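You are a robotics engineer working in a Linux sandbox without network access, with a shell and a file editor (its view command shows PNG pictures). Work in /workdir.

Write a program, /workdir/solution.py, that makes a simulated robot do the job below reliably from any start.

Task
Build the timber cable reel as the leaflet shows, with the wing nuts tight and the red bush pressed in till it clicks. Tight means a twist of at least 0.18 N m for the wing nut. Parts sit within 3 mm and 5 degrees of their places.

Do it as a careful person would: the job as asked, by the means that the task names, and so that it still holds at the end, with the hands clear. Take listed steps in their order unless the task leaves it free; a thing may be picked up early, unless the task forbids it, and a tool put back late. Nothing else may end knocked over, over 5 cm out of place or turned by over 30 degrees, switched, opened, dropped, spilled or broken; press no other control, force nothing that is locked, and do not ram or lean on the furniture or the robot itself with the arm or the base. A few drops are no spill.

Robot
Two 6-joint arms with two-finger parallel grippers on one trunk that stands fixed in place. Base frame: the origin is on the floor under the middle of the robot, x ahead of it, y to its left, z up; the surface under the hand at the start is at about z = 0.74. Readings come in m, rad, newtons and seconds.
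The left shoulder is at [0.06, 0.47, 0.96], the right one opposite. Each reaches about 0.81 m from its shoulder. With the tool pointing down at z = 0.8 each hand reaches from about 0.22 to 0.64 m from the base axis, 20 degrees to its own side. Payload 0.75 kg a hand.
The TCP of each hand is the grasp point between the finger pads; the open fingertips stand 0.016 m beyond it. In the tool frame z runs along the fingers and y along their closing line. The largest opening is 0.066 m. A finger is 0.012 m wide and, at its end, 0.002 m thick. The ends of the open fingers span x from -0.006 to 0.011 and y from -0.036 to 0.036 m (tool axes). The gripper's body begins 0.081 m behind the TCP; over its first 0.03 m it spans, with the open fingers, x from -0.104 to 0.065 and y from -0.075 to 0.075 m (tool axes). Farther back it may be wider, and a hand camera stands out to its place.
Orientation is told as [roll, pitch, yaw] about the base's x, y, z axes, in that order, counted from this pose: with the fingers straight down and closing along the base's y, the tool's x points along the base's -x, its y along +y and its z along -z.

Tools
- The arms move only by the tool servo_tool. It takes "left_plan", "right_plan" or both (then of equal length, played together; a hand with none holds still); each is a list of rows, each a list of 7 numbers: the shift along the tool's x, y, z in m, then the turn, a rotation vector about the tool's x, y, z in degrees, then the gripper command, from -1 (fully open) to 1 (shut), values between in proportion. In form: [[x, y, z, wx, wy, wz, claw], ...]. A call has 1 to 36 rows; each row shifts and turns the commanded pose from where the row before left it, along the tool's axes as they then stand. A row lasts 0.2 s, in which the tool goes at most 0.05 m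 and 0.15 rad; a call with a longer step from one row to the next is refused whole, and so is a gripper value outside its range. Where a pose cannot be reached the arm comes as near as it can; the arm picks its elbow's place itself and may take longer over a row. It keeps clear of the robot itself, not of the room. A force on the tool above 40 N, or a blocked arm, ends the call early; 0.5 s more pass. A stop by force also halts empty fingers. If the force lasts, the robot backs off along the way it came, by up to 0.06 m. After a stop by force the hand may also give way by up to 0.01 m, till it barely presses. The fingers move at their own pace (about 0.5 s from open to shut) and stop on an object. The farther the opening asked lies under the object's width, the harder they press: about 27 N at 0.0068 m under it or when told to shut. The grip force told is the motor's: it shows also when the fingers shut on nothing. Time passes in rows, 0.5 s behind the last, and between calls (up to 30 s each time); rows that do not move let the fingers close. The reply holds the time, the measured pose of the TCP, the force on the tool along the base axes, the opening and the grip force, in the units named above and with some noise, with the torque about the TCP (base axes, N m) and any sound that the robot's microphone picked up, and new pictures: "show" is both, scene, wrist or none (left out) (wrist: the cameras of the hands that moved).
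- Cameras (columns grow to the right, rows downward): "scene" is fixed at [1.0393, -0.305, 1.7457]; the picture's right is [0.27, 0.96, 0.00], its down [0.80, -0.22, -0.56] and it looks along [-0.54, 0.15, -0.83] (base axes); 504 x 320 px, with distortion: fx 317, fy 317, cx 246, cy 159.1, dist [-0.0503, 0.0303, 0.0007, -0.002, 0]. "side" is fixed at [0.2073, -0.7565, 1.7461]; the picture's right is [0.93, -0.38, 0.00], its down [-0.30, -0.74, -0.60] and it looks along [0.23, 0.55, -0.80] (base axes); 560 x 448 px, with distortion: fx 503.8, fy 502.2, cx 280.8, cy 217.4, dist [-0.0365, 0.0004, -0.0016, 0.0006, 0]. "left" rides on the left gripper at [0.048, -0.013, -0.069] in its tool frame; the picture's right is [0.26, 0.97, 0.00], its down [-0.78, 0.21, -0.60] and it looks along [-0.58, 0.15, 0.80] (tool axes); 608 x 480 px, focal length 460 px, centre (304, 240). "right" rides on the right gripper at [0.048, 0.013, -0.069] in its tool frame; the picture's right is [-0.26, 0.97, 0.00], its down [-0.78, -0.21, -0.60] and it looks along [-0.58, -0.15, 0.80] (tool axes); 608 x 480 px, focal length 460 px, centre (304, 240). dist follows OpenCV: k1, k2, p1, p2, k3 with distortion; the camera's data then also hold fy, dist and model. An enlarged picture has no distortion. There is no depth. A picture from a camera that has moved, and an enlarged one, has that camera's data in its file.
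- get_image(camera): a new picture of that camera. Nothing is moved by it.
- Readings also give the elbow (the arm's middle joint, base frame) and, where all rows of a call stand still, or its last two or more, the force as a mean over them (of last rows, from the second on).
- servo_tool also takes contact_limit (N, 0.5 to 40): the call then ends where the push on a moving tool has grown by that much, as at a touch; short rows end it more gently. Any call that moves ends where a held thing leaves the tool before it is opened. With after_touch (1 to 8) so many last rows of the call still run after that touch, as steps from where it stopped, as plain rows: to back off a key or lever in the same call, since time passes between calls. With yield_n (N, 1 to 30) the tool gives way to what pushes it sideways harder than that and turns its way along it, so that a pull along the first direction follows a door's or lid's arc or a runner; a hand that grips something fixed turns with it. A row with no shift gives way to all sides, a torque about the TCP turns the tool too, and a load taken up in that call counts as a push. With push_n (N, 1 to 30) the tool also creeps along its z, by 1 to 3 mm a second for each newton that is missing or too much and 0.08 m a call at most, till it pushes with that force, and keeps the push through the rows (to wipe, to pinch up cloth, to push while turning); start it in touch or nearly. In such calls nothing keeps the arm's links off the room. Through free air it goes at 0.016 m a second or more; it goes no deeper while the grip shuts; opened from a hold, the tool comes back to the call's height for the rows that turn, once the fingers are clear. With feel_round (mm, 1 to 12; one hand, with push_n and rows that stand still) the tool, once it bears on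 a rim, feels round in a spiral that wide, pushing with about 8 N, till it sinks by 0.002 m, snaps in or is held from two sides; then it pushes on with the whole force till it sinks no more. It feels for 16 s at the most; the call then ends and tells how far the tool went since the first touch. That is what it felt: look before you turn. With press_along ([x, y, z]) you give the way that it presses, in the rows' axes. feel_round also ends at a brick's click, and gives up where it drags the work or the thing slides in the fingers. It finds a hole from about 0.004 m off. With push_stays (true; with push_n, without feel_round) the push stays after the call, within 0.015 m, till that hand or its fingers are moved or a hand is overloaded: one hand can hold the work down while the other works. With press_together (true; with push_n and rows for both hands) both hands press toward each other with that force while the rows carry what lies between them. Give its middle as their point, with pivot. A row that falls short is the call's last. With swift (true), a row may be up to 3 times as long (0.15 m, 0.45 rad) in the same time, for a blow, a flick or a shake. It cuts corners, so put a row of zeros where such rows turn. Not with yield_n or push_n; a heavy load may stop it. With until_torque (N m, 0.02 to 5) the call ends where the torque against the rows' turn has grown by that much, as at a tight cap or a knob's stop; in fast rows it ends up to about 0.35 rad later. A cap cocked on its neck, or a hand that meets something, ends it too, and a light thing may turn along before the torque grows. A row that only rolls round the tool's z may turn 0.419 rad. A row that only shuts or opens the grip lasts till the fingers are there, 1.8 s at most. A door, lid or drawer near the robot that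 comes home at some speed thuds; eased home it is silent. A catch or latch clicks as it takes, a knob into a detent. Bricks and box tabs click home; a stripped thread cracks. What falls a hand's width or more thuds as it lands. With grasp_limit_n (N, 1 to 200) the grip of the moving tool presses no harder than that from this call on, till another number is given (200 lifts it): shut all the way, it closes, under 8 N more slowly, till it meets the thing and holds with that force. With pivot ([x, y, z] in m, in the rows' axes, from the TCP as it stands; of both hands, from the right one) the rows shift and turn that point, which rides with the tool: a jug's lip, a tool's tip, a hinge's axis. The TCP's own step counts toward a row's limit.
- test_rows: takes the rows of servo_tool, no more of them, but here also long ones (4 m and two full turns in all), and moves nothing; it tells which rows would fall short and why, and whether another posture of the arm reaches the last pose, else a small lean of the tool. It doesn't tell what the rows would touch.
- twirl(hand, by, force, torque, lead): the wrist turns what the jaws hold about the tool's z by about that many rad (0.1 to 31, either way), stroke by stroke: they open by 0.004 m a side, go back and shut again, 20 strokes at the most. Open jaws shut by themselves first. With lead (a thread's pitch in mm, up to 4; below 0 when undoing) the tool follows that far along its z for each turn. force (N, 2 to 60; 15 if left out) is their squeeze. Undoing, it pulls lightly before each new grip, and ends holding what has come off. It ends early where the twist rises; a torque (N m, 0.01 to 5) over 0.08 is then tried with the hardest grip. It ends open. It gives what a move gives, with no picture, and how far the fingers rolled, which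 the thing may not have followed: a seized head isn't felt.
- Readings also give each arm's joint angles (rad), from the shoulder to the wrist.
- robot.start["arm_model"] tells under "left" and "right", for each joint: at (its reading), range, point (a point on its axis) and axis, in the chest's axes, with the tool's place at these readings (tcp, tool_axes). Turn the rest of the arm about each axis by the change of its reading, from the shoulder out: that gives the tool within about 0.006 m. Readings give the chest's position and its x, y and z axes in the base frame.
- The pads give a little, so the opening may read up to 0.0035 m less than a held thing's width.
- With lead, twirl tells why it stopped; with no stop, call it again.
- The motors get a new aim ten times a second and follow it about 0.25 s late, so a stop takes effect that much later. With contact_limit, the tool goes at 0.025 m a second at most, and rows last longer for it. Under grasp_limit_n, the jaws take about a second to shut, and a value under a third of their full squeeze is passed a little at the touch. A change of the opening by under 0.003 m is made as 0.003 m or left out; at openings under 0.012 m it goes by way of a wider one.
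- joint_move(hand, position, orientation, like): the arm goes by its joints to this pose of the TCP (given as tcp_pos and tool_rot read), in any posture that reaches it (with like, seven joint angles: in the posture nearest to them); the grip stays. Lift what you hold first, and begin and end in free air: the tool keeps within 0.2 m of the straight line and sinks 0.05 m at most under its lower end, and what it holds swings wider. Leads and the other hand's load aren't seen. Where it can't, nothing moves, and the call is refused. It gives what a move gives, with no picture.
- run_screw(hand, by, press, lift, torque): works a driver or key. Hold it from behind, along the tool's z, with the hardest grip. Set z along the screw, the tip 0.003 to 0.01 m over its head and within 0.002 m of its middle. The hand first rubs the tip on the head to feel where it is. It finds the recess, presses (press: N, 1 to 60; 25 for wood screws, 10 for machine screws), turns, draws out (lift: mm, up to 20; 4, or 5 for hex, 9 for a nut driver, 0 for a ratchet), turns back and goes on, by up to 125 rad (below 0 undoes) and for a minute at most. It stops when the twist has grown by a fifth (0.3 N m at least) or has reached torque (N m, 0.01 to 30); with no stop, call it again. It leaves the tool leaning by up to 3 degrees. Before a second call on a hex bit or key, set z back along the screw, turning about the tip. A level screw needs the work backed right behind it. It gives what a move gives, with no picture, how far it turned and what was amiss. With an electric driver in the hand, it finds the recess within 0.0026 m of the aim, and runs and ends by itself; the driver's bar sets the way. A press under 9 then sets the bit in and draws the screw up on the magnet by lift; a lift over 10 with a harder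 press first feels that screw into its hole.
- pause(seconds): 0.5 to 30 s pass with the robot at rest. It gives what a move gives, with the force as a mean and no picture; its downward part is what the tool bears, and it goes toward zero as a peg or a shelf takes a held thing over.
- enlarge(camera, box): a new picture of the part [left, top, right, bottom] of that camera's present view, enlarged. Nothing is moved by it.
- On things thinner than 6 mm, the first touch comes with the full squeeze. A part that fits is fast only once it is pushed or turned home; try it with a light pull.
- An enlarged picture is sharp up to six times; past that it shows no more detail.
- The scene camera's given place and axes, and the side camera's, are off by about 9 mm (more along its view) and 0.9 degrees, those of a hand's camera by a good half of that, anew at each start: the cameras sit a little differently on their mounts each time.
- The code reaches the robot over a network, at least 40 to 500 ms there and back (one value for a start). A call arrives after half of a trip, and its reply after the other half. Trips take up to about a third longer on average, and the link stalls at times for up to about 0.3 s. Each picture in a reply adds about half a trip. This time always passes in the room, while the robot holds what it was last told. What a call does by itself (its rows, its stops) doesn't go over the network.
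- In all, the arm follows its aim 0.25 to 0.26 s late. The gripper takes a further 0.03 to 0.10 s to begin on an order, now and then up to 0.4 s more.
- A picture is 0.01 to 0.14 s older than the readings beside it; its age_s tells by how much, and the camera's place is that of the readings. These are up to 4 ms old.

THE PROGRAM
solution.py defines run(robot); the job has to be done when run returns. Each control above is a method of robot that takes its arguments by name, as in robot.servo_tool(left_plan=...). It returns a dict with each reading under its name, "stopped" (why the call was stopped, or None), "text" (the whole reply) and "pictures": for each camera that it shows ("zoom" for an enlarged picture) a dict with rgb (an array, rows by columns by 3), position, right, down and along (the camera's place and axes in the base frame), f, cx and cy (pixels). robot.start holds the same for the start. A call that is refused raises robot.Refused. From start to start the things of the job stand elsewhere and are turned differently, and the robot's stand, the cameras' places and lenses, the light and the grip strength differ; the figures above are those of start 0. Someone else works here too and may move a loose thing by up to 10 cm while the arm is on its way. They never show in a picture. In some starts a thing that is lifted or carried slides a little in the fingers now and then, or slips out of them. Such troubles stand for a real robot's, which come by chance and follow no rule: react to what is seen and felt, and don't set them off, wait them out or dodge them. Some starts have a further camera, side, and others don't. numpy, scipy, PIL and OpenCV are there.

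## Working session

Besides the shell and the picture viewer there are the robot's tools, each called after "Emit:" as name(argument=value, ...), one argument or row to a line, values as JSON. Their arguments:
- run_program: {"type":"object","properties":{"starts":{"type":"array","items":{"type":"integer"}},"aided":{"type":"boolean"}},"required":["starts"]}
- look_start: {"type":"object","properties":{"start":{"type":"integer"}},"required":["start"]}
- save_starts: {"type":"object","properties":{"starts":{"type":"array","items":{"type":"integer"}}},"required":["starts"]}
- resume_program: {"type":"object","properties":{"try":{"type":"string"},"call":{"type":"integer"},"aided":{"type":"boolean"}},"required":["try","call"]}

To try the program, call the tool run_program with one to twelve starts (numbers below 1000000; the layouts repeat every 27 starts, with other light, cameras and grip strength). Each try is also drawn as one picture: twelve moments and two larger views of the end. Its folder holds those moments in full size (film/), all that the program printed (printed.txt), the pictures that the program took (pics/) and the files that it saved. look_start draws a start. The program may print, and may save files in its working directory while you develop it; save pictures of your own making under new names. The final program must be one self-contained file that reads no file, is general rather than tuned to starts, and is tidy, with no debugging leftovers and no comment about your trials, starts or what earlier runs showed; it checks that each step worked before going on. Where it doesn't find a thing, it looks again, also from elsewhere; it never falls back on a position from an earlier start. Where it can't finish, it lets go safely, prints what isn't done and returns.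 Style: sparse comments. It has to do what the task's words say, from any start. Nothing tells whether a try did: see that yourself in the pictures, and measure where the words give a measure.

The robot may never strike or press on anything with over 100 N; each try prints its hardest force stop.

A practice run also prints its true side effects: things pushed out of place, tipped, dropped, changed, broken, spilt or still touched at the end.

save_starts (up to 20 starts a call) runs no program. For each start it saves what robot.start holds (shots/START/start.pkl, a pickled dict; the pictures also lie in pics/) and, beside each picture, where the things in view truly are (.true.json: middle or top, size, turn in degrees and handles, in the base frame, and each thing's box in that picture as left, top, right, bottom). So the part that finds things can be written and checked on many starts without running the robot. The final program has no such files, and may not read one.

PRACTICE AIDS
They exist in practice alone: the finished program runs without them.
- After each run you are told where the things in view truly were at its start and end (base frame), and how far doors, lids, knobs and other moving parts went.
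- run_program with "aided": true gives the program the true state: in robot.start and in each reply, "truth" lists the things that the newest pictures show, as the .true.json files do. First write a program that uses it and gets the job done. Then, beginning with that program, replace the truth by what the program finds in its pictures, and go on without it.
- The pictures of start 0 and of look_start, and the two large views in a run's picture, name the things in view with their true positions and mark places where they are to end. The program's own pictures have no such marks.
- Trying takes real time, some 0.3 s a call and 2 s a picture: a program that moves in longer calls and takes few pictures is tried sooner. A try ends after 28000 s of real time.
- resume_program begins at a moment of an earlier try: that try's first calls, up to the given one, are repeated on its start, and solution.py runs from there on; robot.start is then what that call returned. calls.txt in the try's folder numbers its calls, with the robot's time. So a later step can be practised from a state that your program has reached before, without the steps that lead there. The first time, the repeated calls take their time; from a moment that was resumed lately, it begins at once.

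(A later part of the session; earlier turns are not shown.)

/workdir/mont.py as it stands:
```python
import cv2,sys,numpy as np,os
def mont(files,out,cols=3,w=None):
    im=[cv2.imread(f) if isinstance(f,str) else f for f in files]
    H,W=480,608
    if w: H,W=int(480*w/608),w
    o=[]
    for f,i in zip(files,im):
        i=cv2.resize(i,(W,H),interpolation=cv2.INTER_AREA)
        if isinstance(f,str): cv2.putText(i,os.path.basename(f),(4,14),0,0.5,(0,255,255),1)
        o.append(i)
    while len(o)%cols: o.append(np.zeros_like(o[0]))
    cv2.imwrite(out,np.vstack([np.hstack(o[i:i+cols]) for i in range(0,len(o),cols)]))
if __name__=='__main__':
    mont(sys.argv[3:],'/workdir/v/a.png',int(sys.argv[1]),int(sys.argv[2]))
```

View /workdir/v/a.png

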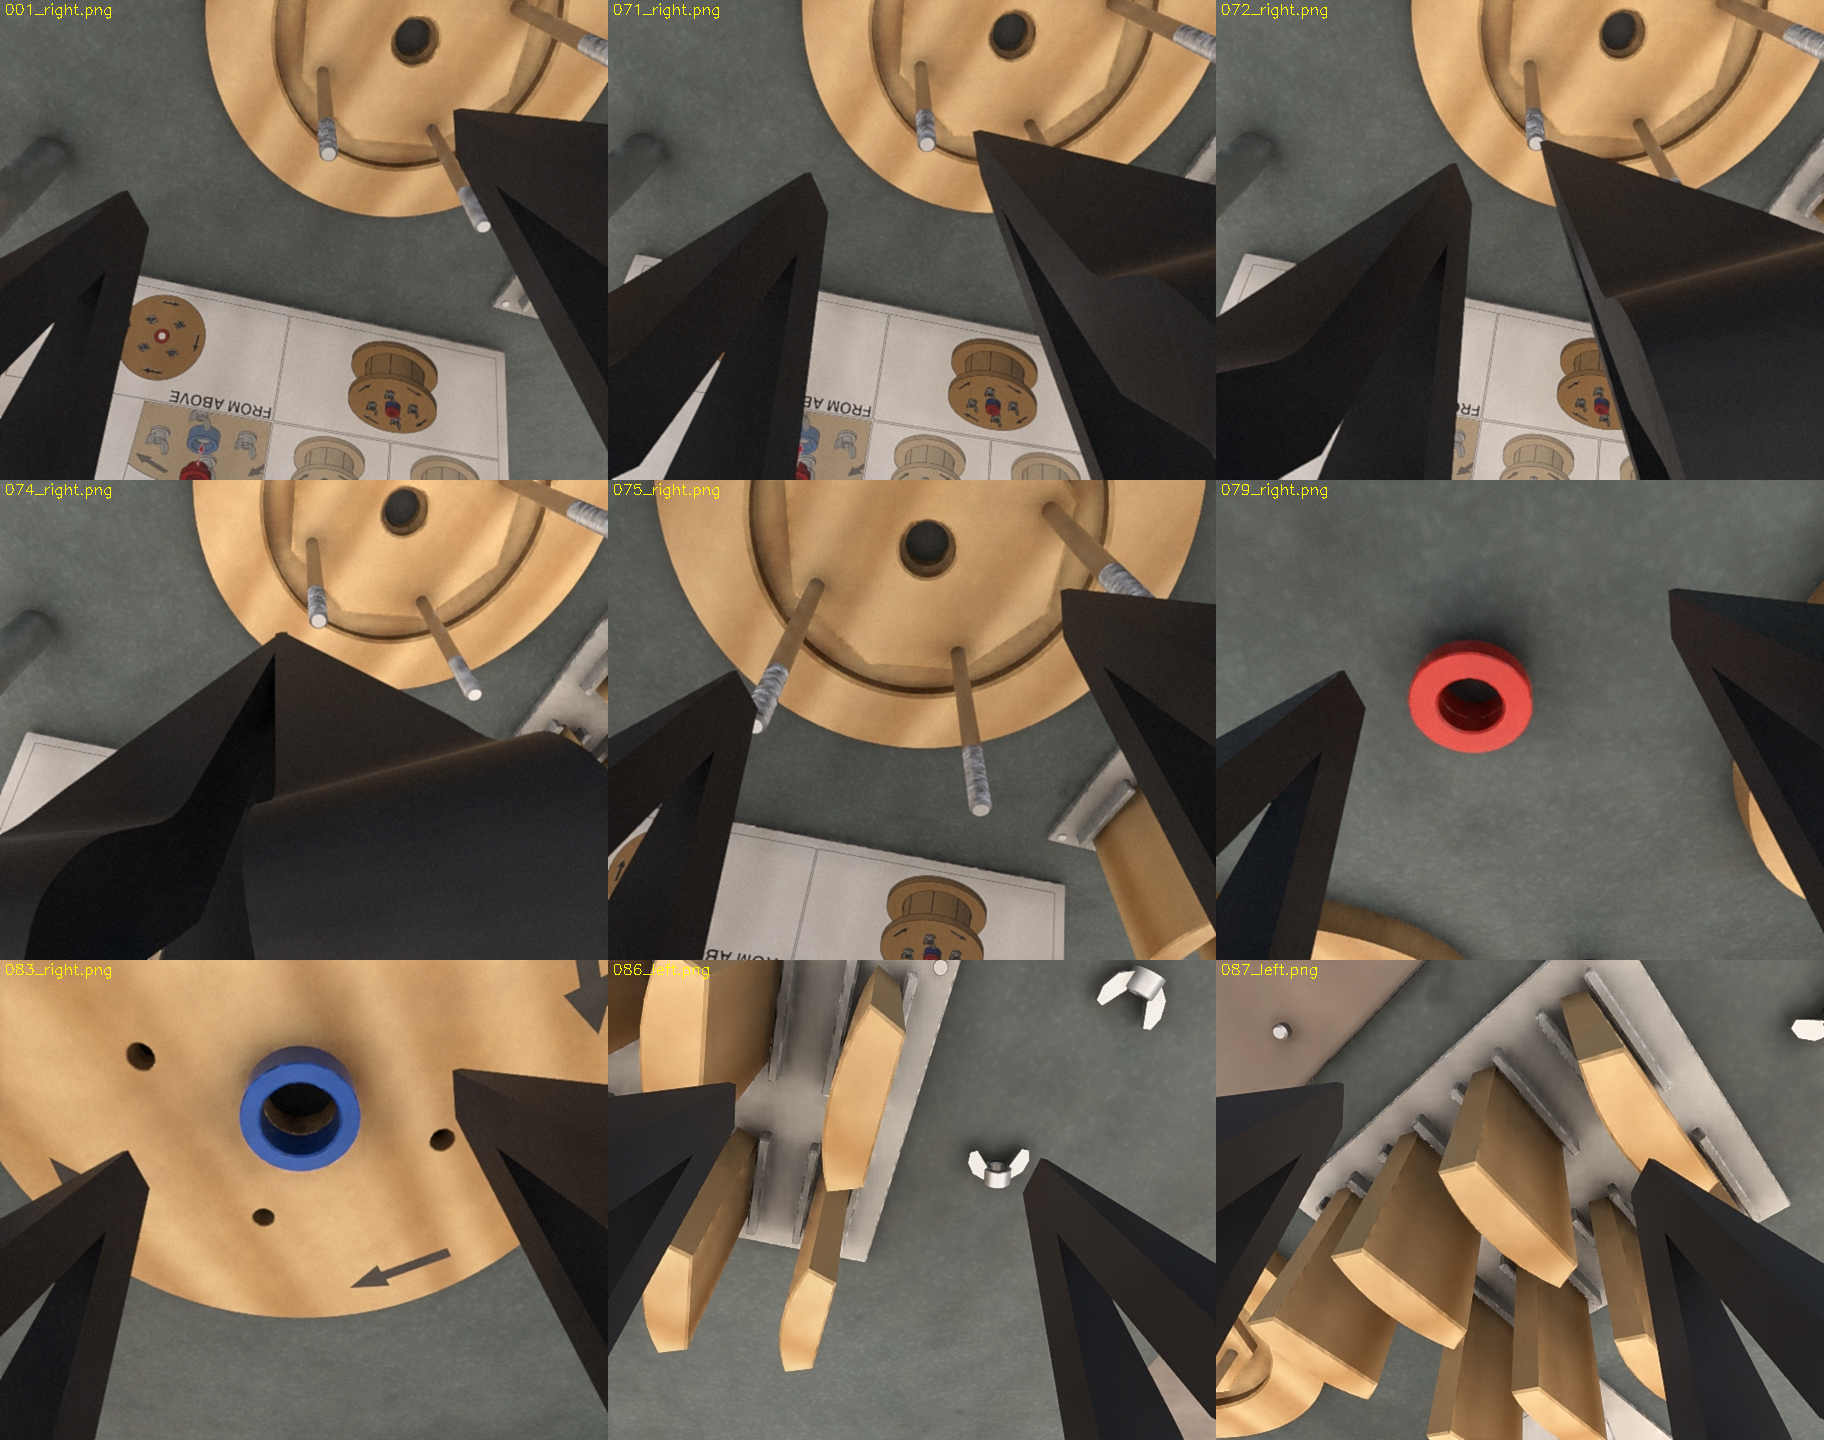

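```bash
cd /workdir; python3 mont.py 2 700 runs/004_start0/pics/09*.png
```

```text
(no output)
```

View /workdir/v/a.png

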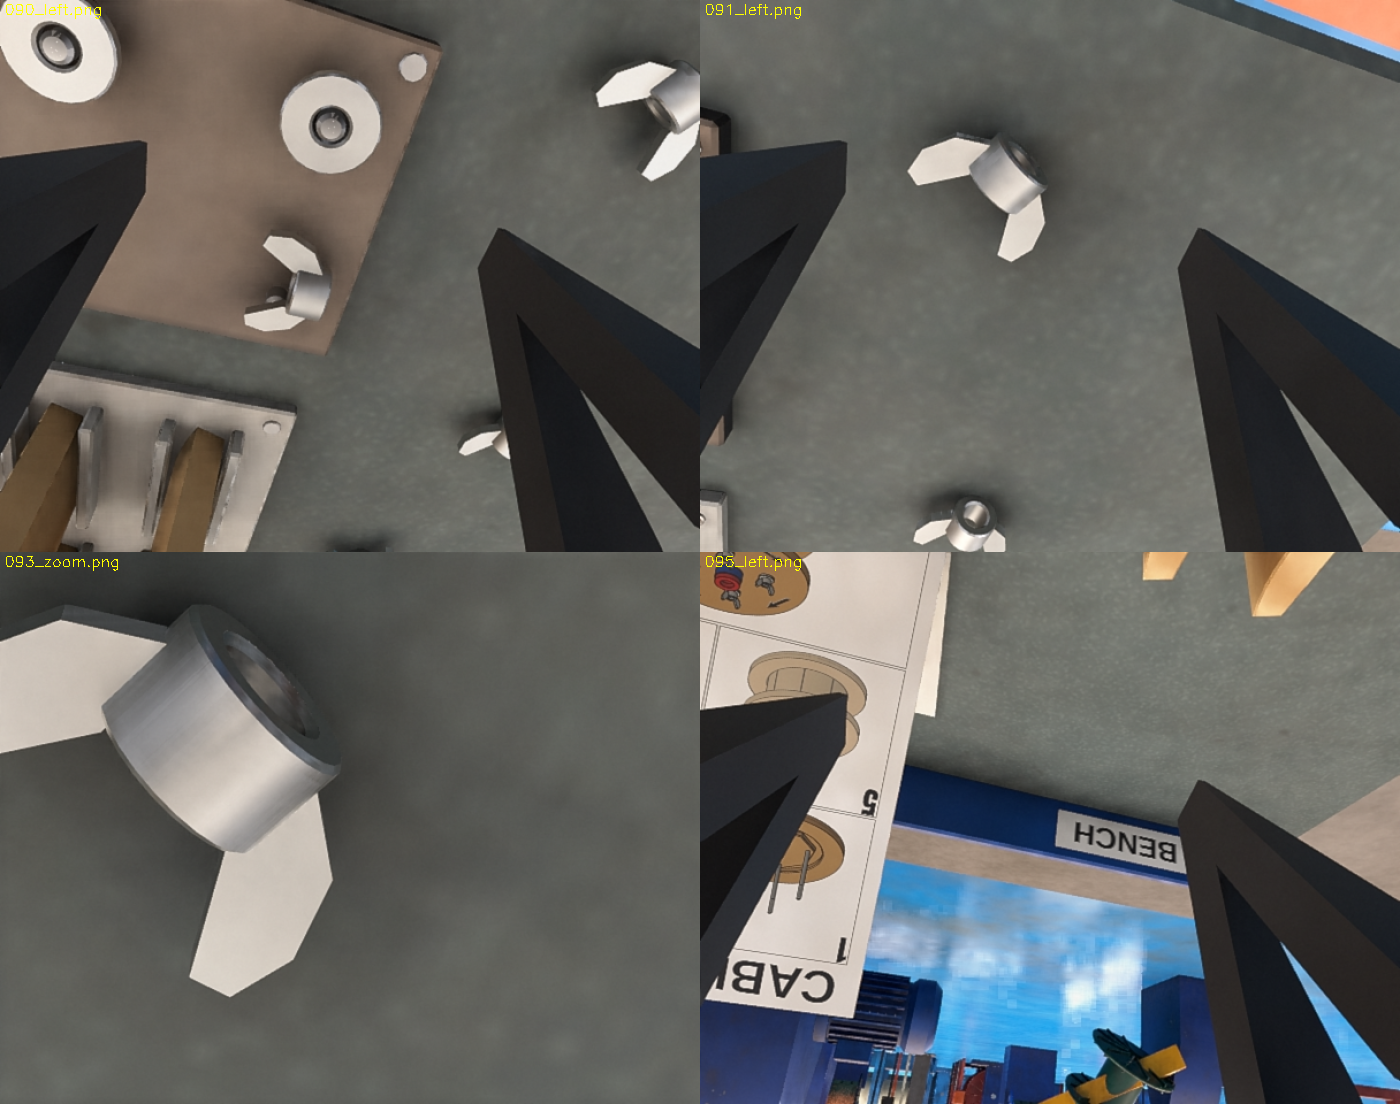

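```bash
cd /workdir; cat > top.py <<'EOF'
import pickle,cv2,numpy as np,json,sys
def proj(c,P):
    d=P-c['position']; x=d@c['right']; y=d@c['down']; z=d@c['along']
    x=x/z;y=y/z
    if 'dist' in c:
        k1,k2,p1,p2,k3=c['dist']; r2=x*x+y*y; s=1+k1*r2+k2*r2*r2+k3*r2**3
        x,y=x*s+2*p1*x*y+p2*(r2+2*x*x), y*s+p1*(r2+2*y*y)+2*p2*x*y
    return np.stack([c['f']*x+c['cx'],c.get('fy',c['f'])*y+c['cy']],-1)
def topview(c,z=0.745,res=0.003):
    xs=np.arange(0.95,0.1,-res); ys=np.arange(0.7,-0.8,-res)
    X,Y=np.meshgrid(xs,ys,indexing='ij')
    uv=proj(c,np.stack([X,Y,np.full_like(X,z)],-1)).astype(np.float32)
    return cv2.remap(c['rgb'][...,::-1].copy(),uv[...,0],uv[...,1],cv2.INTER_LINEAR)
if __name__=='__main__':
    a,b=int(sys.argv[1]),int(sys.argv[2])
    ims=[]
    for s in range(a,b):
        st=pickle.load(open(f'shots/{s}/start.pkl','rb'))
        i=topview(st['pictures'][sys.argv[3]]); cv2.putText(i,str(s),(4,16),0,0.6,(0,255,255),2)
        for y in(0.47,-0.47): cv2.circle(i,(int((0.7-y)/0.003),int((0.95-0.06)/0.003)),200,(0,255,0),1)
        ims.append(i)
    while len(ims)%3: ims.append(ims[0]*0)
    cv2.imwrite('v/a.png',np.vstack([np.hstack(ims[i:i+3]) for i in range(0,len(ims),3)]))
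EOF
python3 top.py 0 15 side; python3 -c "
import pickle
for s in range(30):
    st=pickle.load(open(f'shots/{s}/start.pkl','rb'))
    c=st['pictures']['side']; print(s,c['position'],c['f'],c['rgb'].shape, st['pictures']['scene']['f'], st['pictures']['left']['f'], st['pictures']['right']['f'])
" | head -12
```

```text
0 [ 0.2073 -0.7565  1.7461] 503.8 (448, 560, 3) 317.0 460.5 460.5
1 [-0.4773 -0.9271  1.6679] 590.9 (448, 560, 3) 410.6 460.5 460.5
2 [ 0.0682 -0.2095  1.889 ] 526.2 (448, 560, 3) 342.6 460.5 460.5
3 [ 0.2762 -0.8331  1.6074] 459.7 (448, 560, 3) 285.8 460.5 460.5
4 [ 1.0052 -0.4095  1.5948] 479.3 (448, 560, 3) 372.5 460.5 460.5
5 [-0.0511 -1.2361  1.7444] 591.5 (448, 560, 3) 411.8 460.5 460.5
6 [0.1774 0.6237 1.6168] 453.8 (448, 560, 3) 369.8 460.5 460.5
7 [ 0.445  -0.9021  1.6381] 395.3 (448, 560, 3) 406.5 460.5 460.5
8 [1.3443 0.5032 1.6798] 591.5 (448, 560, 3) 378.8 460.5 460.5
9 [ 0.1676 -0.8452  1.4193] 535.5 (448, 560, 3) 335.3 460.5 460.5
10 [-0.2245 -0.9333  1.4819] 433.1 (448, 560, 3) 402.7 460.5 460.5
11 [ 0.2818 -1.0428  1.4526] 532.9 (448, 560, 3) 392.4 460.5 460.5
```

View /workdir/v/a.png

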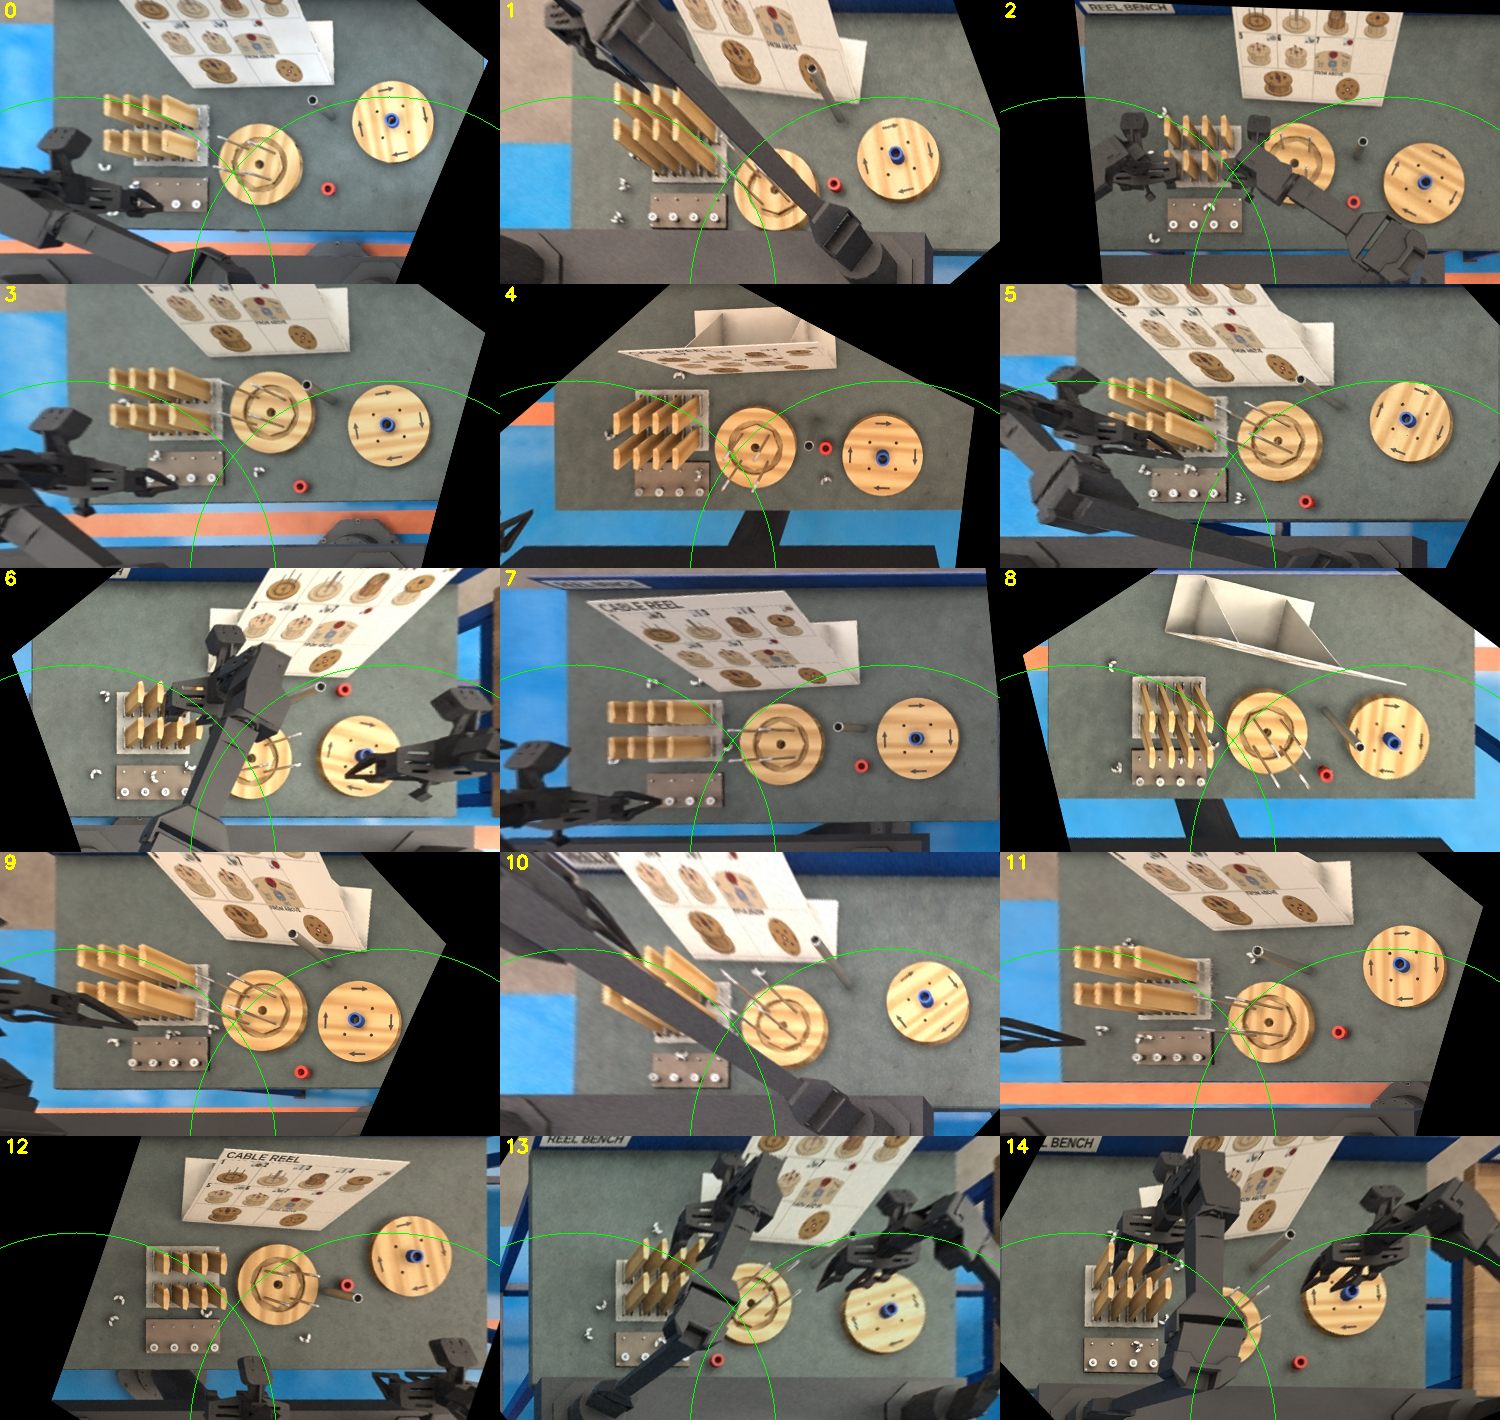

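```bash
cd /workdir; mkdir -p dev; cat > dev/base.py <<'EOF'
import numpy as np, cv2, pickle, time
from scipy.spatial.transform import Rotation as Rot
R0=np.diag([-1.,1,-1])
def Rof(rpy): return Rot.from_euler('xyz',rpy).as_matrix()@R0
def rv(v): return Rot.from_rotvec(v).as_matrix()
def lg(R): return Rot.from_matrix(R).as_rotvec()
class B:
    def __init__(s,robot):
        s.robot=robot; s.r=robot.start; s.log=[]; s.t0=time.time()
        s.cmd={h:s.pose(h) for h in('left','right')}; s.g={'left':-1,'right':-1}
    def pose(s,h): return np.array(s.r[h+'_tcp_pos']),Rof(s.r[h+'_tool_rot'])
    def brief(s,h,tag):
        r=s.r
        print(tag, r['clock'], r[h+'_tcp_pos'], r[h+'_tool_rot'], r[h+'_contact_force'], r[h+'_width'], r['stopped'])
    def rows(s,h,rw,**k):
        s.r=s.robot.servo_tool(**{h+'_plan':[[float(x) for x in q] for q in rw]},**k)
        s.r['cmd']=dict(s.cmd); s.log.append(s.r)
    def go(s,h,p,Rt,g=None,show='none',still=1,step=0.04,**k):
        if np.shape(Rt)==(3,): Rt=Rof(Rt)
        if g is not None: s.g[h]=g
        P,R=s.cmd[h]; p=np.array(p,float); w=lg(R.T@Rt)
        n=int(max(np.linalg.norm(p-P)/step,np.linalg.norm(w)/0.14))+1
        rw=[]
        for i in range(n):
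            rw.append([*(R.T@((p-P)/n)),*np.degrees(w/n),s.g[h]]); R=R@rv(w/n)
        rw+=[[0,0,0,0,0,0,s.g[h]]]*still
        s.cmd[h]=(p,Rt)
        s.rows(h,rw,show=show,**k)
        P,R=s.pose(h)
        print(h,'err',np.round((P-p)*1e3,1),np.round(np.degrees(lg(R@Rt.T)),1),s.r[h+'_contact_force'],s.r['stopped'],s.r['clock'])
    def zoom(s,c,b):
        z=s.robot.enlarge(camera=c,box=b); s.log.append(z); return z
    def save(s): pickle.dump([s.robot.start]+s.log,open('log.pkl','wb'))
EOF
cat > solution.py <<'EOF'
import sys; sys.path.insert(0,'/workdir/dev')
from base import *
def run(robot):
    b=B(robot)
    T={t['name']:t for t in robot.start['truth'][::-1]} if isinstance(robot.start['truth'],list) else print(robot.start['truth'])
    F=np.array(T['lower flange']['centre']); F[2]=0.76
    U=np.array(T['upper flange']['centre']); U[2]=0.76
    def view(h,tgt,dist,rpy):
        R=Rof(rpy); sg=1 if h=='right' else -1
        cam=R@np.array([0.048,0.013*sg,-0.069]); d=R@np.array([-0.42,-0.11*sg,0.9])
        b.go(h,tgt-d*dist-cam,R,show='wrist',still=2)
    for rpy in ([0,0,0.7],[0,0,0.0],[0,0,-0.7],[0,0,-1.4],[0,0,-2.1],[0,0,-1.0],[0,0,0.3],[0,0,1.4],[0,0,2.1],[0,0,2.8],[0,0,1.5],[0,0.3,0.7],[0,-0.3,0.7],[0.3,0,0.7],[-0.3,0,0.7],[0,-0.6,0.7],[0,0.1,0.7]):
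        view('right',F+[0,0,0.02],0.29,rpy)
    view('right',F,0.4,[0,0,0.7])
    for rpy in ([0,0,0.7],[0,0,0.0],[0,0,-0.7],[0,0,-1.4],[0,-0.3,0],[0,0.3,0]):
        view('right',U,0.29,rpy)
    view('right',U,0.29,[0,-0.6,-0.5])
    b.save()
EOF
```

```text
(no output)
```

Emit:
run_program(
  starts=[0,20],
  aided=true,
)

```text
start 0: the program ran to its end; ended at 57 s after 25 calls; force stops 0; side effects: none; picture: runs/005_start0/film.png
truly, at the start (base frame, m): lower flange middle [0.445, -0.088, 0.803], turned -9.0 degrees; spindle tube middle [0.594, -0.295, 0.797], turned -57.0 degrees; upper flange middle [0.575, -0.482, 0.756], turned -167.0 degrees; stave middle [0.485, 0.107, 0.796], turned -90.0 degrees; stave middle [0.485, 0.159, 0.796], turned -90.0 degrees; stave middle [0.485, 0.211, 0.796], turned -90.0 degrees; stave middle [0.485, 0.263, 0.796], turned -90.0 degrees; stave middle [0.58, 0.107, 0.796], turned -90.0 degrees; stave middle [0.58, 0.159, 0.796], turned -90.0 degrees; stave middle [0.58, 0.211, 0.796], turned -90.0 degrees; stave middle [0.58, 0.263, 0.796], turned -90.0 degrees; thick washer middle [0.325, 0.095, 0.758], turned -90.0 degrees; thick washer middle [0.325, 0.155, 0.758], turned -90.0 degrees; thick washer middle [0.325, 0.215, 0.758], turned -90.0 degrees; thick washer middle [0.325, 0.275, 0.758], turned -90.0 degrees; wing nut middle [0.301, 0.355, 0.748], turned 60.0 degrees
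truly, at the end (base frame, m): lower flange middle [0.445, -0.088, 0.803], turned -9.0 degrees; spindle tube middle [0.594, -0.295, 0.797], turned -57.0 degrees; upper flange middle [0.657, -0.462, 0.756], turned -167.0 degrees; stave middle [0.485, 0.107, 0.796], turned -90.0 degrees; stave middle [0.485, 0.159, 0.796], turned -90.0 degrees; stave middle [0.485, 0.211, 0.796], turned -90.0 degrees; stave middle [0.485, 0.263, 0.796], turned -90.0 degrees; stave middle [0.58, 0.107, 0.796], turned -90.0 degrees; stave middle [0.58, 0.159, 0.796], turned -90.0 degrees; stave middle [0.58, 0.211, 0.796], turned -90.0 degrees; stave middle [0.58, 0.263, 0.796], turned -90.0 degrees; thick washer middle [0.325, 0.095, 0.758], turned -90.0 degrees; thick washer middle [0.325, 0.155, 0.758], turned -90.0 degrees; thick washer middle [0.325, 0.215, 0.758], turned -90.0 degrees; thick washer middle [0.325, 0.275, 0.758], turned -90.0 degrees; wing nut middle [0.301, 0.355, 0.748], turned 60.0 degrees
right err [ 0.6 -0.   6.2] [ 0.6 -0.1 -0.1] [1.4, 1.7, 3.2] None 2.1
right err [-0.7 -1.9  2.7] [ 0.4 -0.1  0.2] [-8.2, -10.5, -3.3] None 4.4
right err [ 0.9 -0.8  2.4] [ 0.3 -0.1 -0. ] [-10.6, -14.2, -4.5] None 6.6
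right err [-40.7 -11.3   1.1] [ 0.3  0.  30.8] [-4.0, -4.0, 0.0] None 7.9
right err [-87.   11.7   1.3] [ 0.5 -0.5 69.3] [-0.4, 0.0, 0.8] None 8.9
right err [-54.4 -73.   -9.5] [ 0.   0.8 68.7] [8.8, 11.7, 1.0] None 11.8
right err [ 50.2 -73.   -9.3] [ 0.5  0.6 68.9] [5.3, 4.5, -2.3] None 15.0
right err [83.5  9.5 -1.2] [ 0.6 -0.4 69.1] [-15.0, -10.0, -4.9] None 17.8
right err [44.3 37.1 -1.3] [ 0.4 -0.1 49.8] [-7.9, -7.0, -1.1] None 19.5
right err [ 3.   7.4 -0.6] [ 0.7 -0.1 11.2] [-5.9, -4.5, 0.5] None 20.5
right err [ 9.3 -8.7 -9.5] [ 0.2  0.6 11.6] [11.5, 7.4, 0.6] None 23.8
right err [ -6.  -18.6  -0.9] [ 2.1 -0.7 15.2] [-4.3, -5.1, 0.0] None 26.1
right err [ 14.3 -34.3  -9.6] [ 1.7 -0.1 15.3] [6.0, 7.1, 0.0] None 28.5
right err [ 13.3 -17.   -5.4] [ 1.9 -1.2 15.2] [-9.7, -6.6, -2.6] None 30.6
right err [ -4.  -35.7  -6.3] [ 1.9 -0.8 15.4] [4.0, 6.0, 1.1] None 32.8
right err [ 24.3 -37.8  -9.3] [ 1.9 -0.4 15.4] [6.5, 4.2, -2.8] None 35.2
right err [  1.2 -25.   -4.8] [ 2.1 -0.8 15. ] [-9.2, -8.6, -2.7] None 37.5
right err [ 13.5 -37.2 -12.9] [ 1.4 -0.7 15.1] [7.7, 8.4, 2.7] None 39.3
right err [101.3  22.  -16.5] [ 2.5 -0.5 14.8] [-16.7, 1.5, -3.5] None 42.7
right err [ 88.5  19.4 -26.7] [ 2.8  0.7 15.3] [17.8, 0.8, 1.2] None 44.9
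right err [ 77.3  25.7 -12.4] [ 2.7 -0.6 15.3] [-11.3, -2.2, -1.0] None 47.2
right err [ 51.8  26.7 -14.5] [ 2.6 -0.7 31.3] [-10.0, -1.4, -0.7] None 48.9
right err [101.7 -28.3 -27.8] [ 2.8 -0.2 31.3] [8.6, -0.7, -3.3] None 52.3
right err [ 56.5   9.3 -29.2] [  5.6 -10.7  30.9] [-11.5, -0.6, -2.2] None 54.1
right err [ 70.4 -54.3 -37.5] [ 5.2 -2.1 35.7] [8.8, -0.1, -4.3] None 56.6

start 20: the program ran to its end; ended at 63 s after 25 calls; force stops 0; side effects: none; picture: runs/005_start20/film.png
truly, at the start (base frame, m): lower flange middle [0.316, -0.107, 0.803], turned -8.0 degrees; spindle tube middle [0.499, -0.197, 0.797], turned -65.0 degrees; upper flange middle [0.401, -0.438, 0.756], turned -100.0 degrees; stave middle [0.385, 0.107, 0.796], turned -90.0 degrees; stave middle [0.385, 0.159, 0.796], turned -90.0 degrees; stave middle [0.385, 0.211, 0.796], turned -90.0 degrees; stave middle [0.385, 0.263, 0.796], turned -90.0 degrees; stave middle [0.48, 0.107, 0.796], turned -90.0 degrees; stave middle [0.48, 0.159, 0.796], turned -90.0 degrees; stave middle [0.48, 0.211, 0.796], turned -90.0 degrees; stave middle [0.48, 0.263, 0.796], turned -90.0 degrees; thick washer middle [0.225, 0.095, 0.758], turned -90.0 degrees; thick washer middle [0.225, 0.155, 0.758], turned -90.0 degrees; thick washer middle [0.225, 0.215, 0.758], turned -90.0 degrees; thick washer middle [0.225, 0.275, 0.758], turned -90.0 degrees; wing nut middle [0.588, 0.158, 0.748], turned -103.0 degrees
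truly, at the end (base frame, m): lower flange middle [0.316, -0.107, 0.803], turned -8.0 degrees; spindle tube middle [0.499, -0.197, 0.797], turned -65.0 degrees; upper flange middle [0.401, -0.438, 0.756], turned -100.0 degrees; stave middle [0.385, 0.107, 0.796], turned -90.0 degrees; stave middle [0.385, 0.159, 0.796], turned -90.0 degrees; stave middle [0.385, 0.211, 0.796], turned -90.0 degrees; stave middle [0.385, 0.263, 0.796], turned -90.0 degrees; stave middle [0.48, 0.107, 0.796], turned -90.0 degrees; stave middle [0.48, 0.159, 0.796], turned -90.0 degrees; stave middle [0.48, 0.211, 0.796], turned -90.0 degrees; stave middle [0.48, 0.263, 0.796], turned -90.0 degrees; thick washer middle [0.225, 0.095, 0.758], turned -90.0 degrees; thick washer middle [0.225, 0.155, 0.758], turned -90.0 degrees; thick washer middle [0.225, 0.215, 0.758], turned -90.0 degrees; thick washer middle [0.225, 0.275, 0.758], turned -90.0 degrees; wing nut middle [0.588, 0.158, 0.748], turned -103.0 degrees
right err [-1.5  4.9 -2.1] [-0.6  0.4 -0.1] [4.1, 8.3, 0.6] None 2.1
right err [-1.3 -2.3  1.4] [ 0.1 -0.1  0.1] [-3.1, -7.1, -1.7] None 4.4
right err [-0.5 -0.6  1.6] [ 0.3 -0.4  0.1] [-3.8, -8.2, -2.8] None 6.7
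right err [-1.7 -0.6  3.2] [ 0.3 -0.2  0.1] [-6.1, -10.5, -3.3] None 8.9
right err [-2.3  0.2  1.6] [0.2 0.  0.2] [-7.6, -10.5, -2.6] None 11.3
right err [ 2.9 -0.3 -8.5] [-0.8  0.5 -0.3] [6.7, 12.3, 1.3] None 14.2
right err [ 1.4  1.4 -3.2] [-0.5  0.4 -0.4] [5.0, 9.2, 0.9] None 17.5
right err [-0.3  1.2 -2.5] [-0.2  0.3  0.2] [5.2, 6.0, -0.2] None 20.3
right err [-1.7 -1.   1.4] [ 0.4 -0.1 -0. ] [-5.5, -5.0, -2.8] None 22.9
right err [-2.8 -1.2  2. ] [ 0.3 -0.1 -0.1] [-7.0, -6.4, -1.6] None 25.2
right err [ 2.7  1.7 -3.8] [-0.3  0.4  0.2] [6.6, 6.9, 0.2] None 28.4
right err [ 1.3 -1.8  2.2] [ 0.3 -0.2  0.3] [-7.1, -9.3, -2.5] None 31.1
right err [ 1.6 -1.6  1.2] [-0.2 -0.2 -0.2] [3.5, 6.6, -0.4] None 33.4
right err [-2.7 -2.5  1.4] [ 0.6 -0.1  0.1] [-3.8, -3.9, -1.7] None 35.5
right err [1.3 0.2 1.5] [ 0.4 -0.4  0.1] [-2.1, -7.3, -0.9] None 37.7
right err [3.1 1.1 0.4] [-0.1 -0.6 -0.1] [1.5, 7.2, -1.5] None 40.0
right err [-0.4 -1.8  3.7] [ 0.3 -0.4  0.1] [-4.9, -6.7, -2.2] None 42.2
right err [ 4.2 -0.6 -1.4] [-0.1 -0.1 -0.1] [4.8, 7.5, 1.8] None 44.0
right err [-3.6  0.9 -1.8] [ 1.  -0.1 -0.1] [-2.2, 0.5, 1.9] None 47.1
right err [-2.6  1.  -1.4] [ 0.9  0.1 -0.1] [-4.1, 0.1, -2.1] None 49.3
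right err [-2.  -0.1  0.2] [0.8 0.1 0.1] [-5.5, -1.9, -2.0] None 51.6
right err [-2.3  0.2  0.1] [1.  0.2 0.4] [-7.1, -0.9, -1.6] None 53.8
right err [ 0.4  1.6 -0.2] [0.9 0.1 0.1] [5.8, 2.5, 0.9] None 57.3
right err [-2.3  1.4 -0.5] [ 0.8 -0.1 -0.1] [-6.2, -0.4, -2.2] None 59.5
right err [2.3 4.3 3.9] [ 1.4 -0.2 -0.2] [1.6, 0.0, 2.6] None 62.4
```

```bash
cd /workdir; ls runs; python3 mont.py 6 300 $(ls runs/*start20/pics/*_right.png | head -24)
```

```text
003_start0
004_start0
005_start0
005_start20
```

View /workdir/v/a.png

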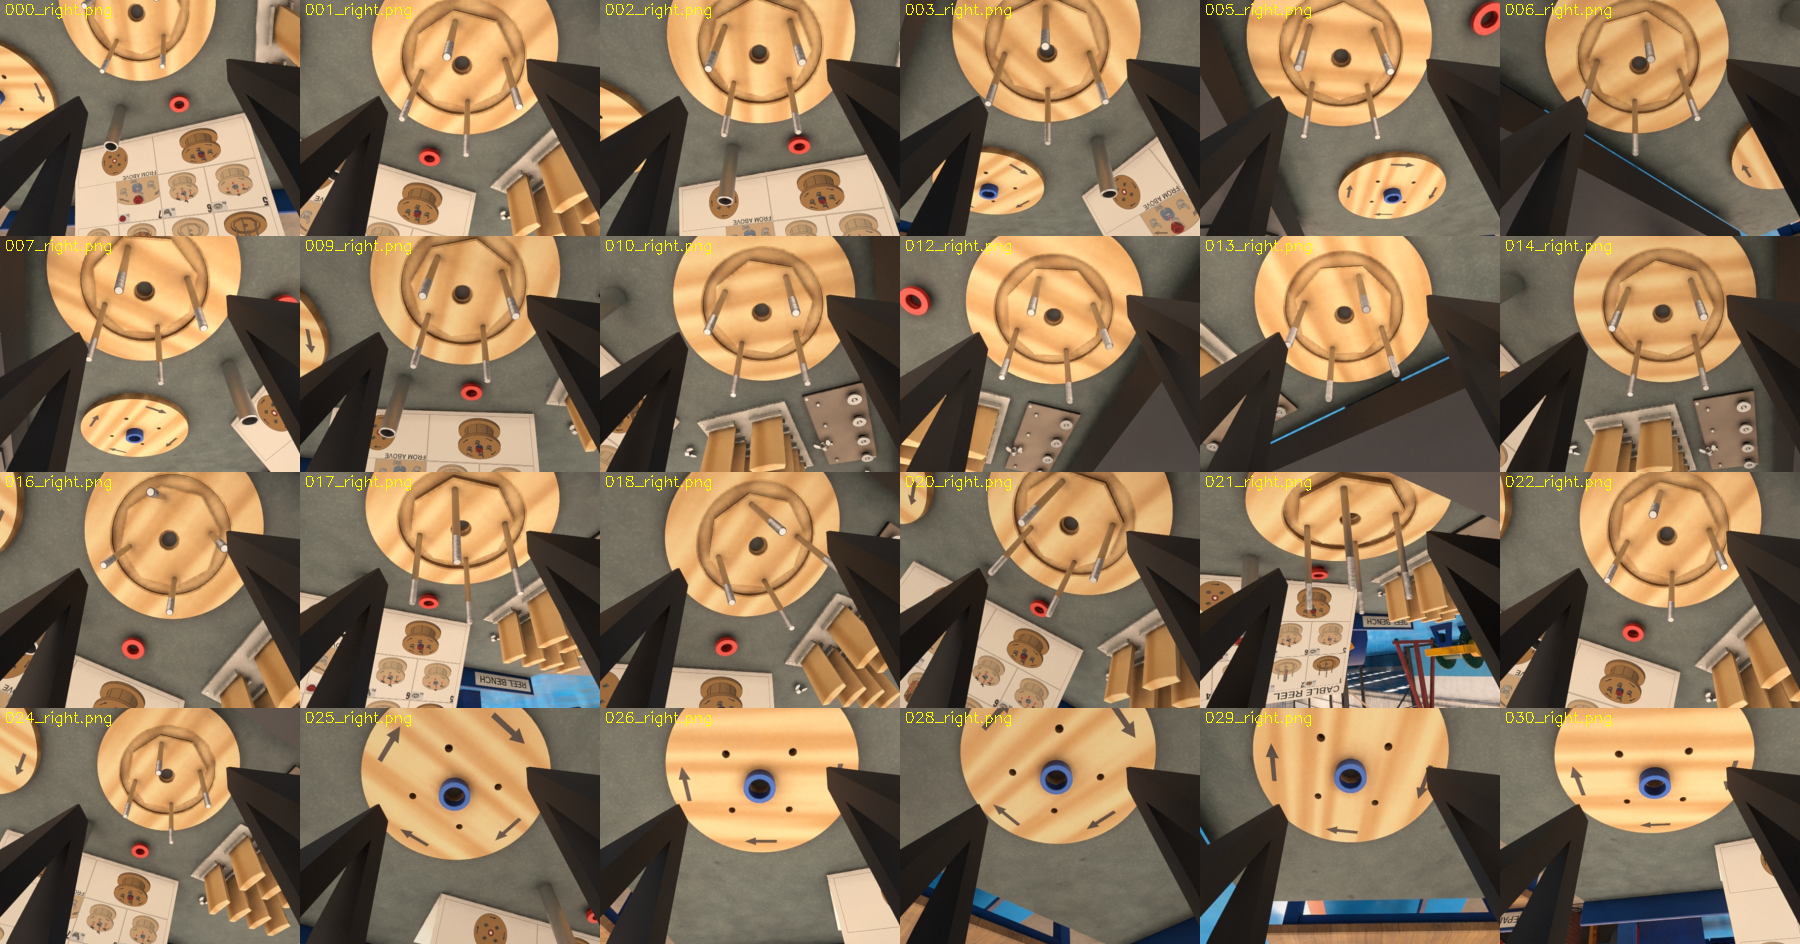

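```bash
cd /workdir; python3 -c "
import pickle
L=pickle.load(open('runs/005_start0/log.pkl','rb'))
for i in (4,9): print(L[i]['text']); print(L[i].keys()); print()
print([ (t['name'],t['centre']) for t in L[20]['truth'] if 'upper' in t['name']])
for i,l in enumerate(L): print(i,[t['centre'] for t in l['truth'] if 'upper' in t['name']], end='; ')
"
```

```text
clock: 7.9
left_tcp_pos: [0.3621, 0.2944, 1.0751]
left_tool_rot: [0.006, 0.014, -0.001]
left_contact_force: [0.8, 0.8, 0.0]
left_wrist_torque: [-0.1, -0.05, 0.02]
left_width: 0.066
left_grasp_force: 0.2
left_joint angles: [0.525, -0.024, 0.0, 1.55, 0.002, 1.63, 0.522]
left_elbow: [0.1048, 0.4441, 1.261]
right_tcp_pos: [0.4104, -0.0234, 0.9731]
right_tool_rot: [0.002, 0.005, -0.862]
right_contact_force: [-4.0, -4.0, 0.0]
right_wrist_torque: [0.16, -0.07, 0.03]
right_width: 0.066
right_grasp_force: 0.0
right_joint angles: [0.904, 0.99, 0.0, 0.25, 0.005, 1.899, 1.766]
right_elbow: [0.2351, -0.2471, 1.0748]
right hand out of reach, approached as far as the arm can: row 2 (row 2: the arm is stretched; short by 0.008 m and 0.105 rad)
right joints allow a turn about the tool's z of: [1.222, -4.712]
chest position: [0.0001, 0.0002, 0.9599]
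chest axes: [[1.0, 0.0, 0.0], [0.0, 1.0, 0.0], [0.0, 0.0, 1.0]]
dict_keys(['stopped', 'text', 'clock', 'left_tcp_pos', 'left_tool_rot', 'left_contact_force', 'left_wrist_torque', 'left_width', 'left_grasp_force', 'left_joint angles', 'left_elbow', 'right_tcp_pos', 'right_tool_rot', 'right_contact_force', 'right_wrist_torque', 'right_width', 'right_grasp_force', 'right_joint angles', 'right_elbow', 'right hand out of reach, approached as far as the arm can', "right joints allow a turn about the tool's z of", 'chest position', 'chest axes', 'truth', 'pictures', 'cmd'])

clock: 19.5
left_tcp_pos: [0.3619, 0.2944, 1.0752]
left_tool_rot: [0.005, 0.012, -0.002]
left_contact_force: [0.0, -0.7, 0.6]
left_wrist_torque: [-0.06, 0.02, 0.01]
left_width: 0.066
left_grasp_force: 0.2
left_joint angles: [0.525, -0.024, 0.0, 1.55, 0.002, 1.632, 0.522]
left_elbow: [0.1048, 0.4441, 1.261]
right_tcp_pos: [0.5102, -0.1241, 0.9707]
right_tool_rot: [-0.007, -0.003, 2.969]
right_contact_force: [-7.9, -7.0, -1.1]
right_wrist_torque: [0.17, -0.14, 0.0]
right_width: 0.066
right_grasp_force: 0.0
right_joint angles: [0.653, 0.969, 0.0, 0.297, 0.007, 1.873, -2.314]
right_elbow: [0.2829, -0.2989, 1.0809]
right hand out of reach, approached as far as the arm can: row 4 (row 4: the arm is stretched; short by 0.008 m and 0.087 rad)
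right joints allow a turn about the tool's z of: [5.236, -0.698]
chest position: [0.0001, 0.0002, 0.9599]
chest axes: [[1.0, 0.0, 0.0], [0.0, 1.0, 0.0], [0.0, 0.0, 1.0]]
dict_keys(['stopped', 'text', 'clock', 'left_tcp_pos', 'left_tool_rot', 'left_contact_force', 'left_wrist_torque', 'left_width', 'left_grasp_force', 'left_joint angles', 'left_elbow', 'right_tcp_pos', 'right_tool_rot', 'right_contact_force', 'right_wrist_torque', 'right_width', 'right_grasp_force', 'right_joint angles', 'right_elbow', 'right hand out of reach, approached as far as the arm can', "right joints allow a turn about the tool's z of", 'chest position', 'chest axes', 'truth', 'pictures', 'cmd'])

[('upper flange', [0.575, -0.482, 0.756])]
0 [[0.575, -0.482, 0.756]]; 1 [[0.575, -0.482, 0.756]]; 2 [[0.575, -0.482, 0.756]]; 3 [[0.575, -0.482, 0.756]]; 4 [[0.575, -0.482, 0.756]]; 5 [[0.575, -0.482, 0.756]]; 6 [[0.575, -0.482, 0.756]]; 7 [[0.575, -0.482, 0.756]]; 8 [[0.575, -0.482, 0.756]]; 9 [[0.575, -0.482, 0.756]]; 10 [[0.575, -0.482, 0.756]]; 11 [[0.575, -0.482, 0.756]]; 12 [[0.575, -0.482, 0.756]]; 13 [[0.575, -0.482, 0.756]]; 14 [[0.575, -0.482, 0.756]]; 15 [[0.575, -0.482, 0.756]]; 16 [[0.575, -0.482, 0.756]]; 17 [[0.575, -0.482, 0.756]]; 18 [[0.575, -0.482, 0.756]]; 19 [[0.575, -0.482, 0.756]]; 20 [[0.575, -0.482, 0.756]]; 21 [[0.575, -0.482, 0.756]]; 22 [[0.575, -0.482, 0.756]]; 23 [[0.575, -0.482, 0.756]]; 24 [[0.575, -0.482, 0.756]]; 25 [[0.629, -0.469, 0.756]]; 
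```

```bash
cd /workdir; cat > dev/ef.py <<'EOF'
import numpy as np, cv2, pickle
from scipy.spatial.transform import Rotation as Rot
from scipy.optimize import least_squares
def rv(v): return Rot.from_rotvec(v).as_matrix()
def lg(R): return Rot.from_matrix(R).as_rotvec()
def rz(a): return rv([0,0,a])
class View:
    def __init__(s,pic):
        s.rgb=pic['rgb']; s.f=pic['f']; s.c=np.array([pic['cx'],pic['cy']])-0.5
        R=np.stack([pic['right'],pic['down'],pic['along']],1); U,_,V=np.linalg.svd(R); s.R=U@V; s.p=np.array(pic['position'],float)
        s.img=cv2.GaussianBlur(np.sqrt(s.rgb.astype(np.float32)),(0,0),0.7)
        s.dark=cv2.dilate((cv2.GaussianBlur(s.rgb.max(2),(0,0),2)<52).astype(np.uint8),np.ones((7,7)))
    def proj(s,P,R=None,p=None):
        q=(P-(s.p if p is None else p))@(s.R if R is None else R)
        return q[...,:2]/q[...,2:]*s.f+s.c
    def ray(s,uv):
        uv=np.asarray(uv,float); d=np.concatenate([(uv-s.c)/s.f,np.ones(uv.shape[:-1]+(1,))],-1)@s.R.T
        return d
    def onz(s,uv,z):
        d=s.ray(uv); return s.p+d*((z-s.p[2])/d[...,2])[...,None]
    def search(s,u,n,r,step=0.5):
        o=np.arange(-r-1,r+1.01,step); t=np.stack([-n[:,1],n[:,0]],1)
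        prof=0
        for k in(-1.2,0,1.2):
            q=(u[:,None]+o[None,:,None]*n[:,None]+k*t[:,None]).astype(np.float32)
            prof=prof+cv2.remap(s.img,q[...,0],q[...,1],cv2.INTER_LINEAR,borderMode=cv2.BORDER_REPLICATE)/3
        g=np.linalg.norm(prof[:,2:]-prof[:,:-2],axis=2)/(2*step); o=o[1:-1]
        pk=(g[:,1:-1]>=g[:,2:])&(g[:,1:-1]>g[:,:-2])
        sc=np.where(pk,np.minimum(g[:,1:-1],1.5)*np.exp(-0.5*(o[1:-1]/(0.8*r))**2),0); i=sc.argmax(1)+1; a=np.arange(len(u))
        d=0.5*(g[a,i-1]-g[a,i+1])/np.minimum(g[a,i-1]-2*g[a,i]+g[a,i+1],-1e-6)
        return o[i]+np.clip(d,-1,1)*step, np.where(sc.max(1)>0,g[a,i],0)
def circle(r,z,n=60,c=(0,0)):
    a=(np.arange(n)+.5)*2*np.pi/n
    return np.stack([c[0]+r*np.cos(a),c[1]+r*np.sin(a),np.full(n,z)],1),np.stack([-np.sin(a),np.cos(a),0*a],1)
def seg(a,b,n):
    a=np.array(a,float);b=np.array(b,float);t=((np.arange(n)+.5)/n)[:,None]
    return a+(b-a)*t,np.tile((b-a)/np.linalg.norm(b-a),(n,1))
def cyl(c,r,z0,z1,eye,n=8):
    d=np.array([eye[0]-c[0],eye[1]-c[1]]); L=np.linalg.norm(d); a0=np.arctan2(d[1],d[0]); da=np.arccos(min(1,r/L)); out=[]
    for a in(a0+da,a0-da):
        x,y=c[0]+r*np.cos(a),c[1]+r*np.sin(a); out.append(seg((x,y,z0),(x,y,z1),n))
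    return np.vstack([o[0] for o in out]),np.vstack([o[1] for o in out])
def draw(v,P,R=None,p=None,scale=2,img=None,col=(0,0,255)):
    if img is None: img=cv2.resize(v.rgb[...,::-1],None,fx=scale,fy=scale,interpolation=cv2.INTER_CUBIC)
    for u in v.proj(P,R,p):
        if np.all(np.abs(u)<5000): cv2.circle(img,tuple(int(x) for x in np.round(((u+.5)*scale-.5)*16)),16,col,-1,cv2.LINE_AA,4)
    return img
EOF
cat > dev/geo1.py <<'EOF'
from ef import *
import sys
L=pickle.load(open('/workdir/runs/005_start20/log.pkl','rb'))
v=View(L[8]['pictures']['right'])
F=np.array([0.316,-0.107,0.74]); 
RF=rz(np.radians(-8))
P=np.vstack([circle(.12,.018)[0],circle(.083,.018)[0],circle(.0135,.018,20)[0]]+[circle(.004,z,10,(.05*np.cos(a),.05*np.sin(a)))[0] for z in(.018,.126,.14) for a in np.pi/4+np.arange(4)*np.pi/2])
a=draw(v,P@RF.T+F)
cv2.imwrite('/workdir/v/a.png',a)
EOF
cd dev; python3 geo1.py
```

```text
(no output)
```

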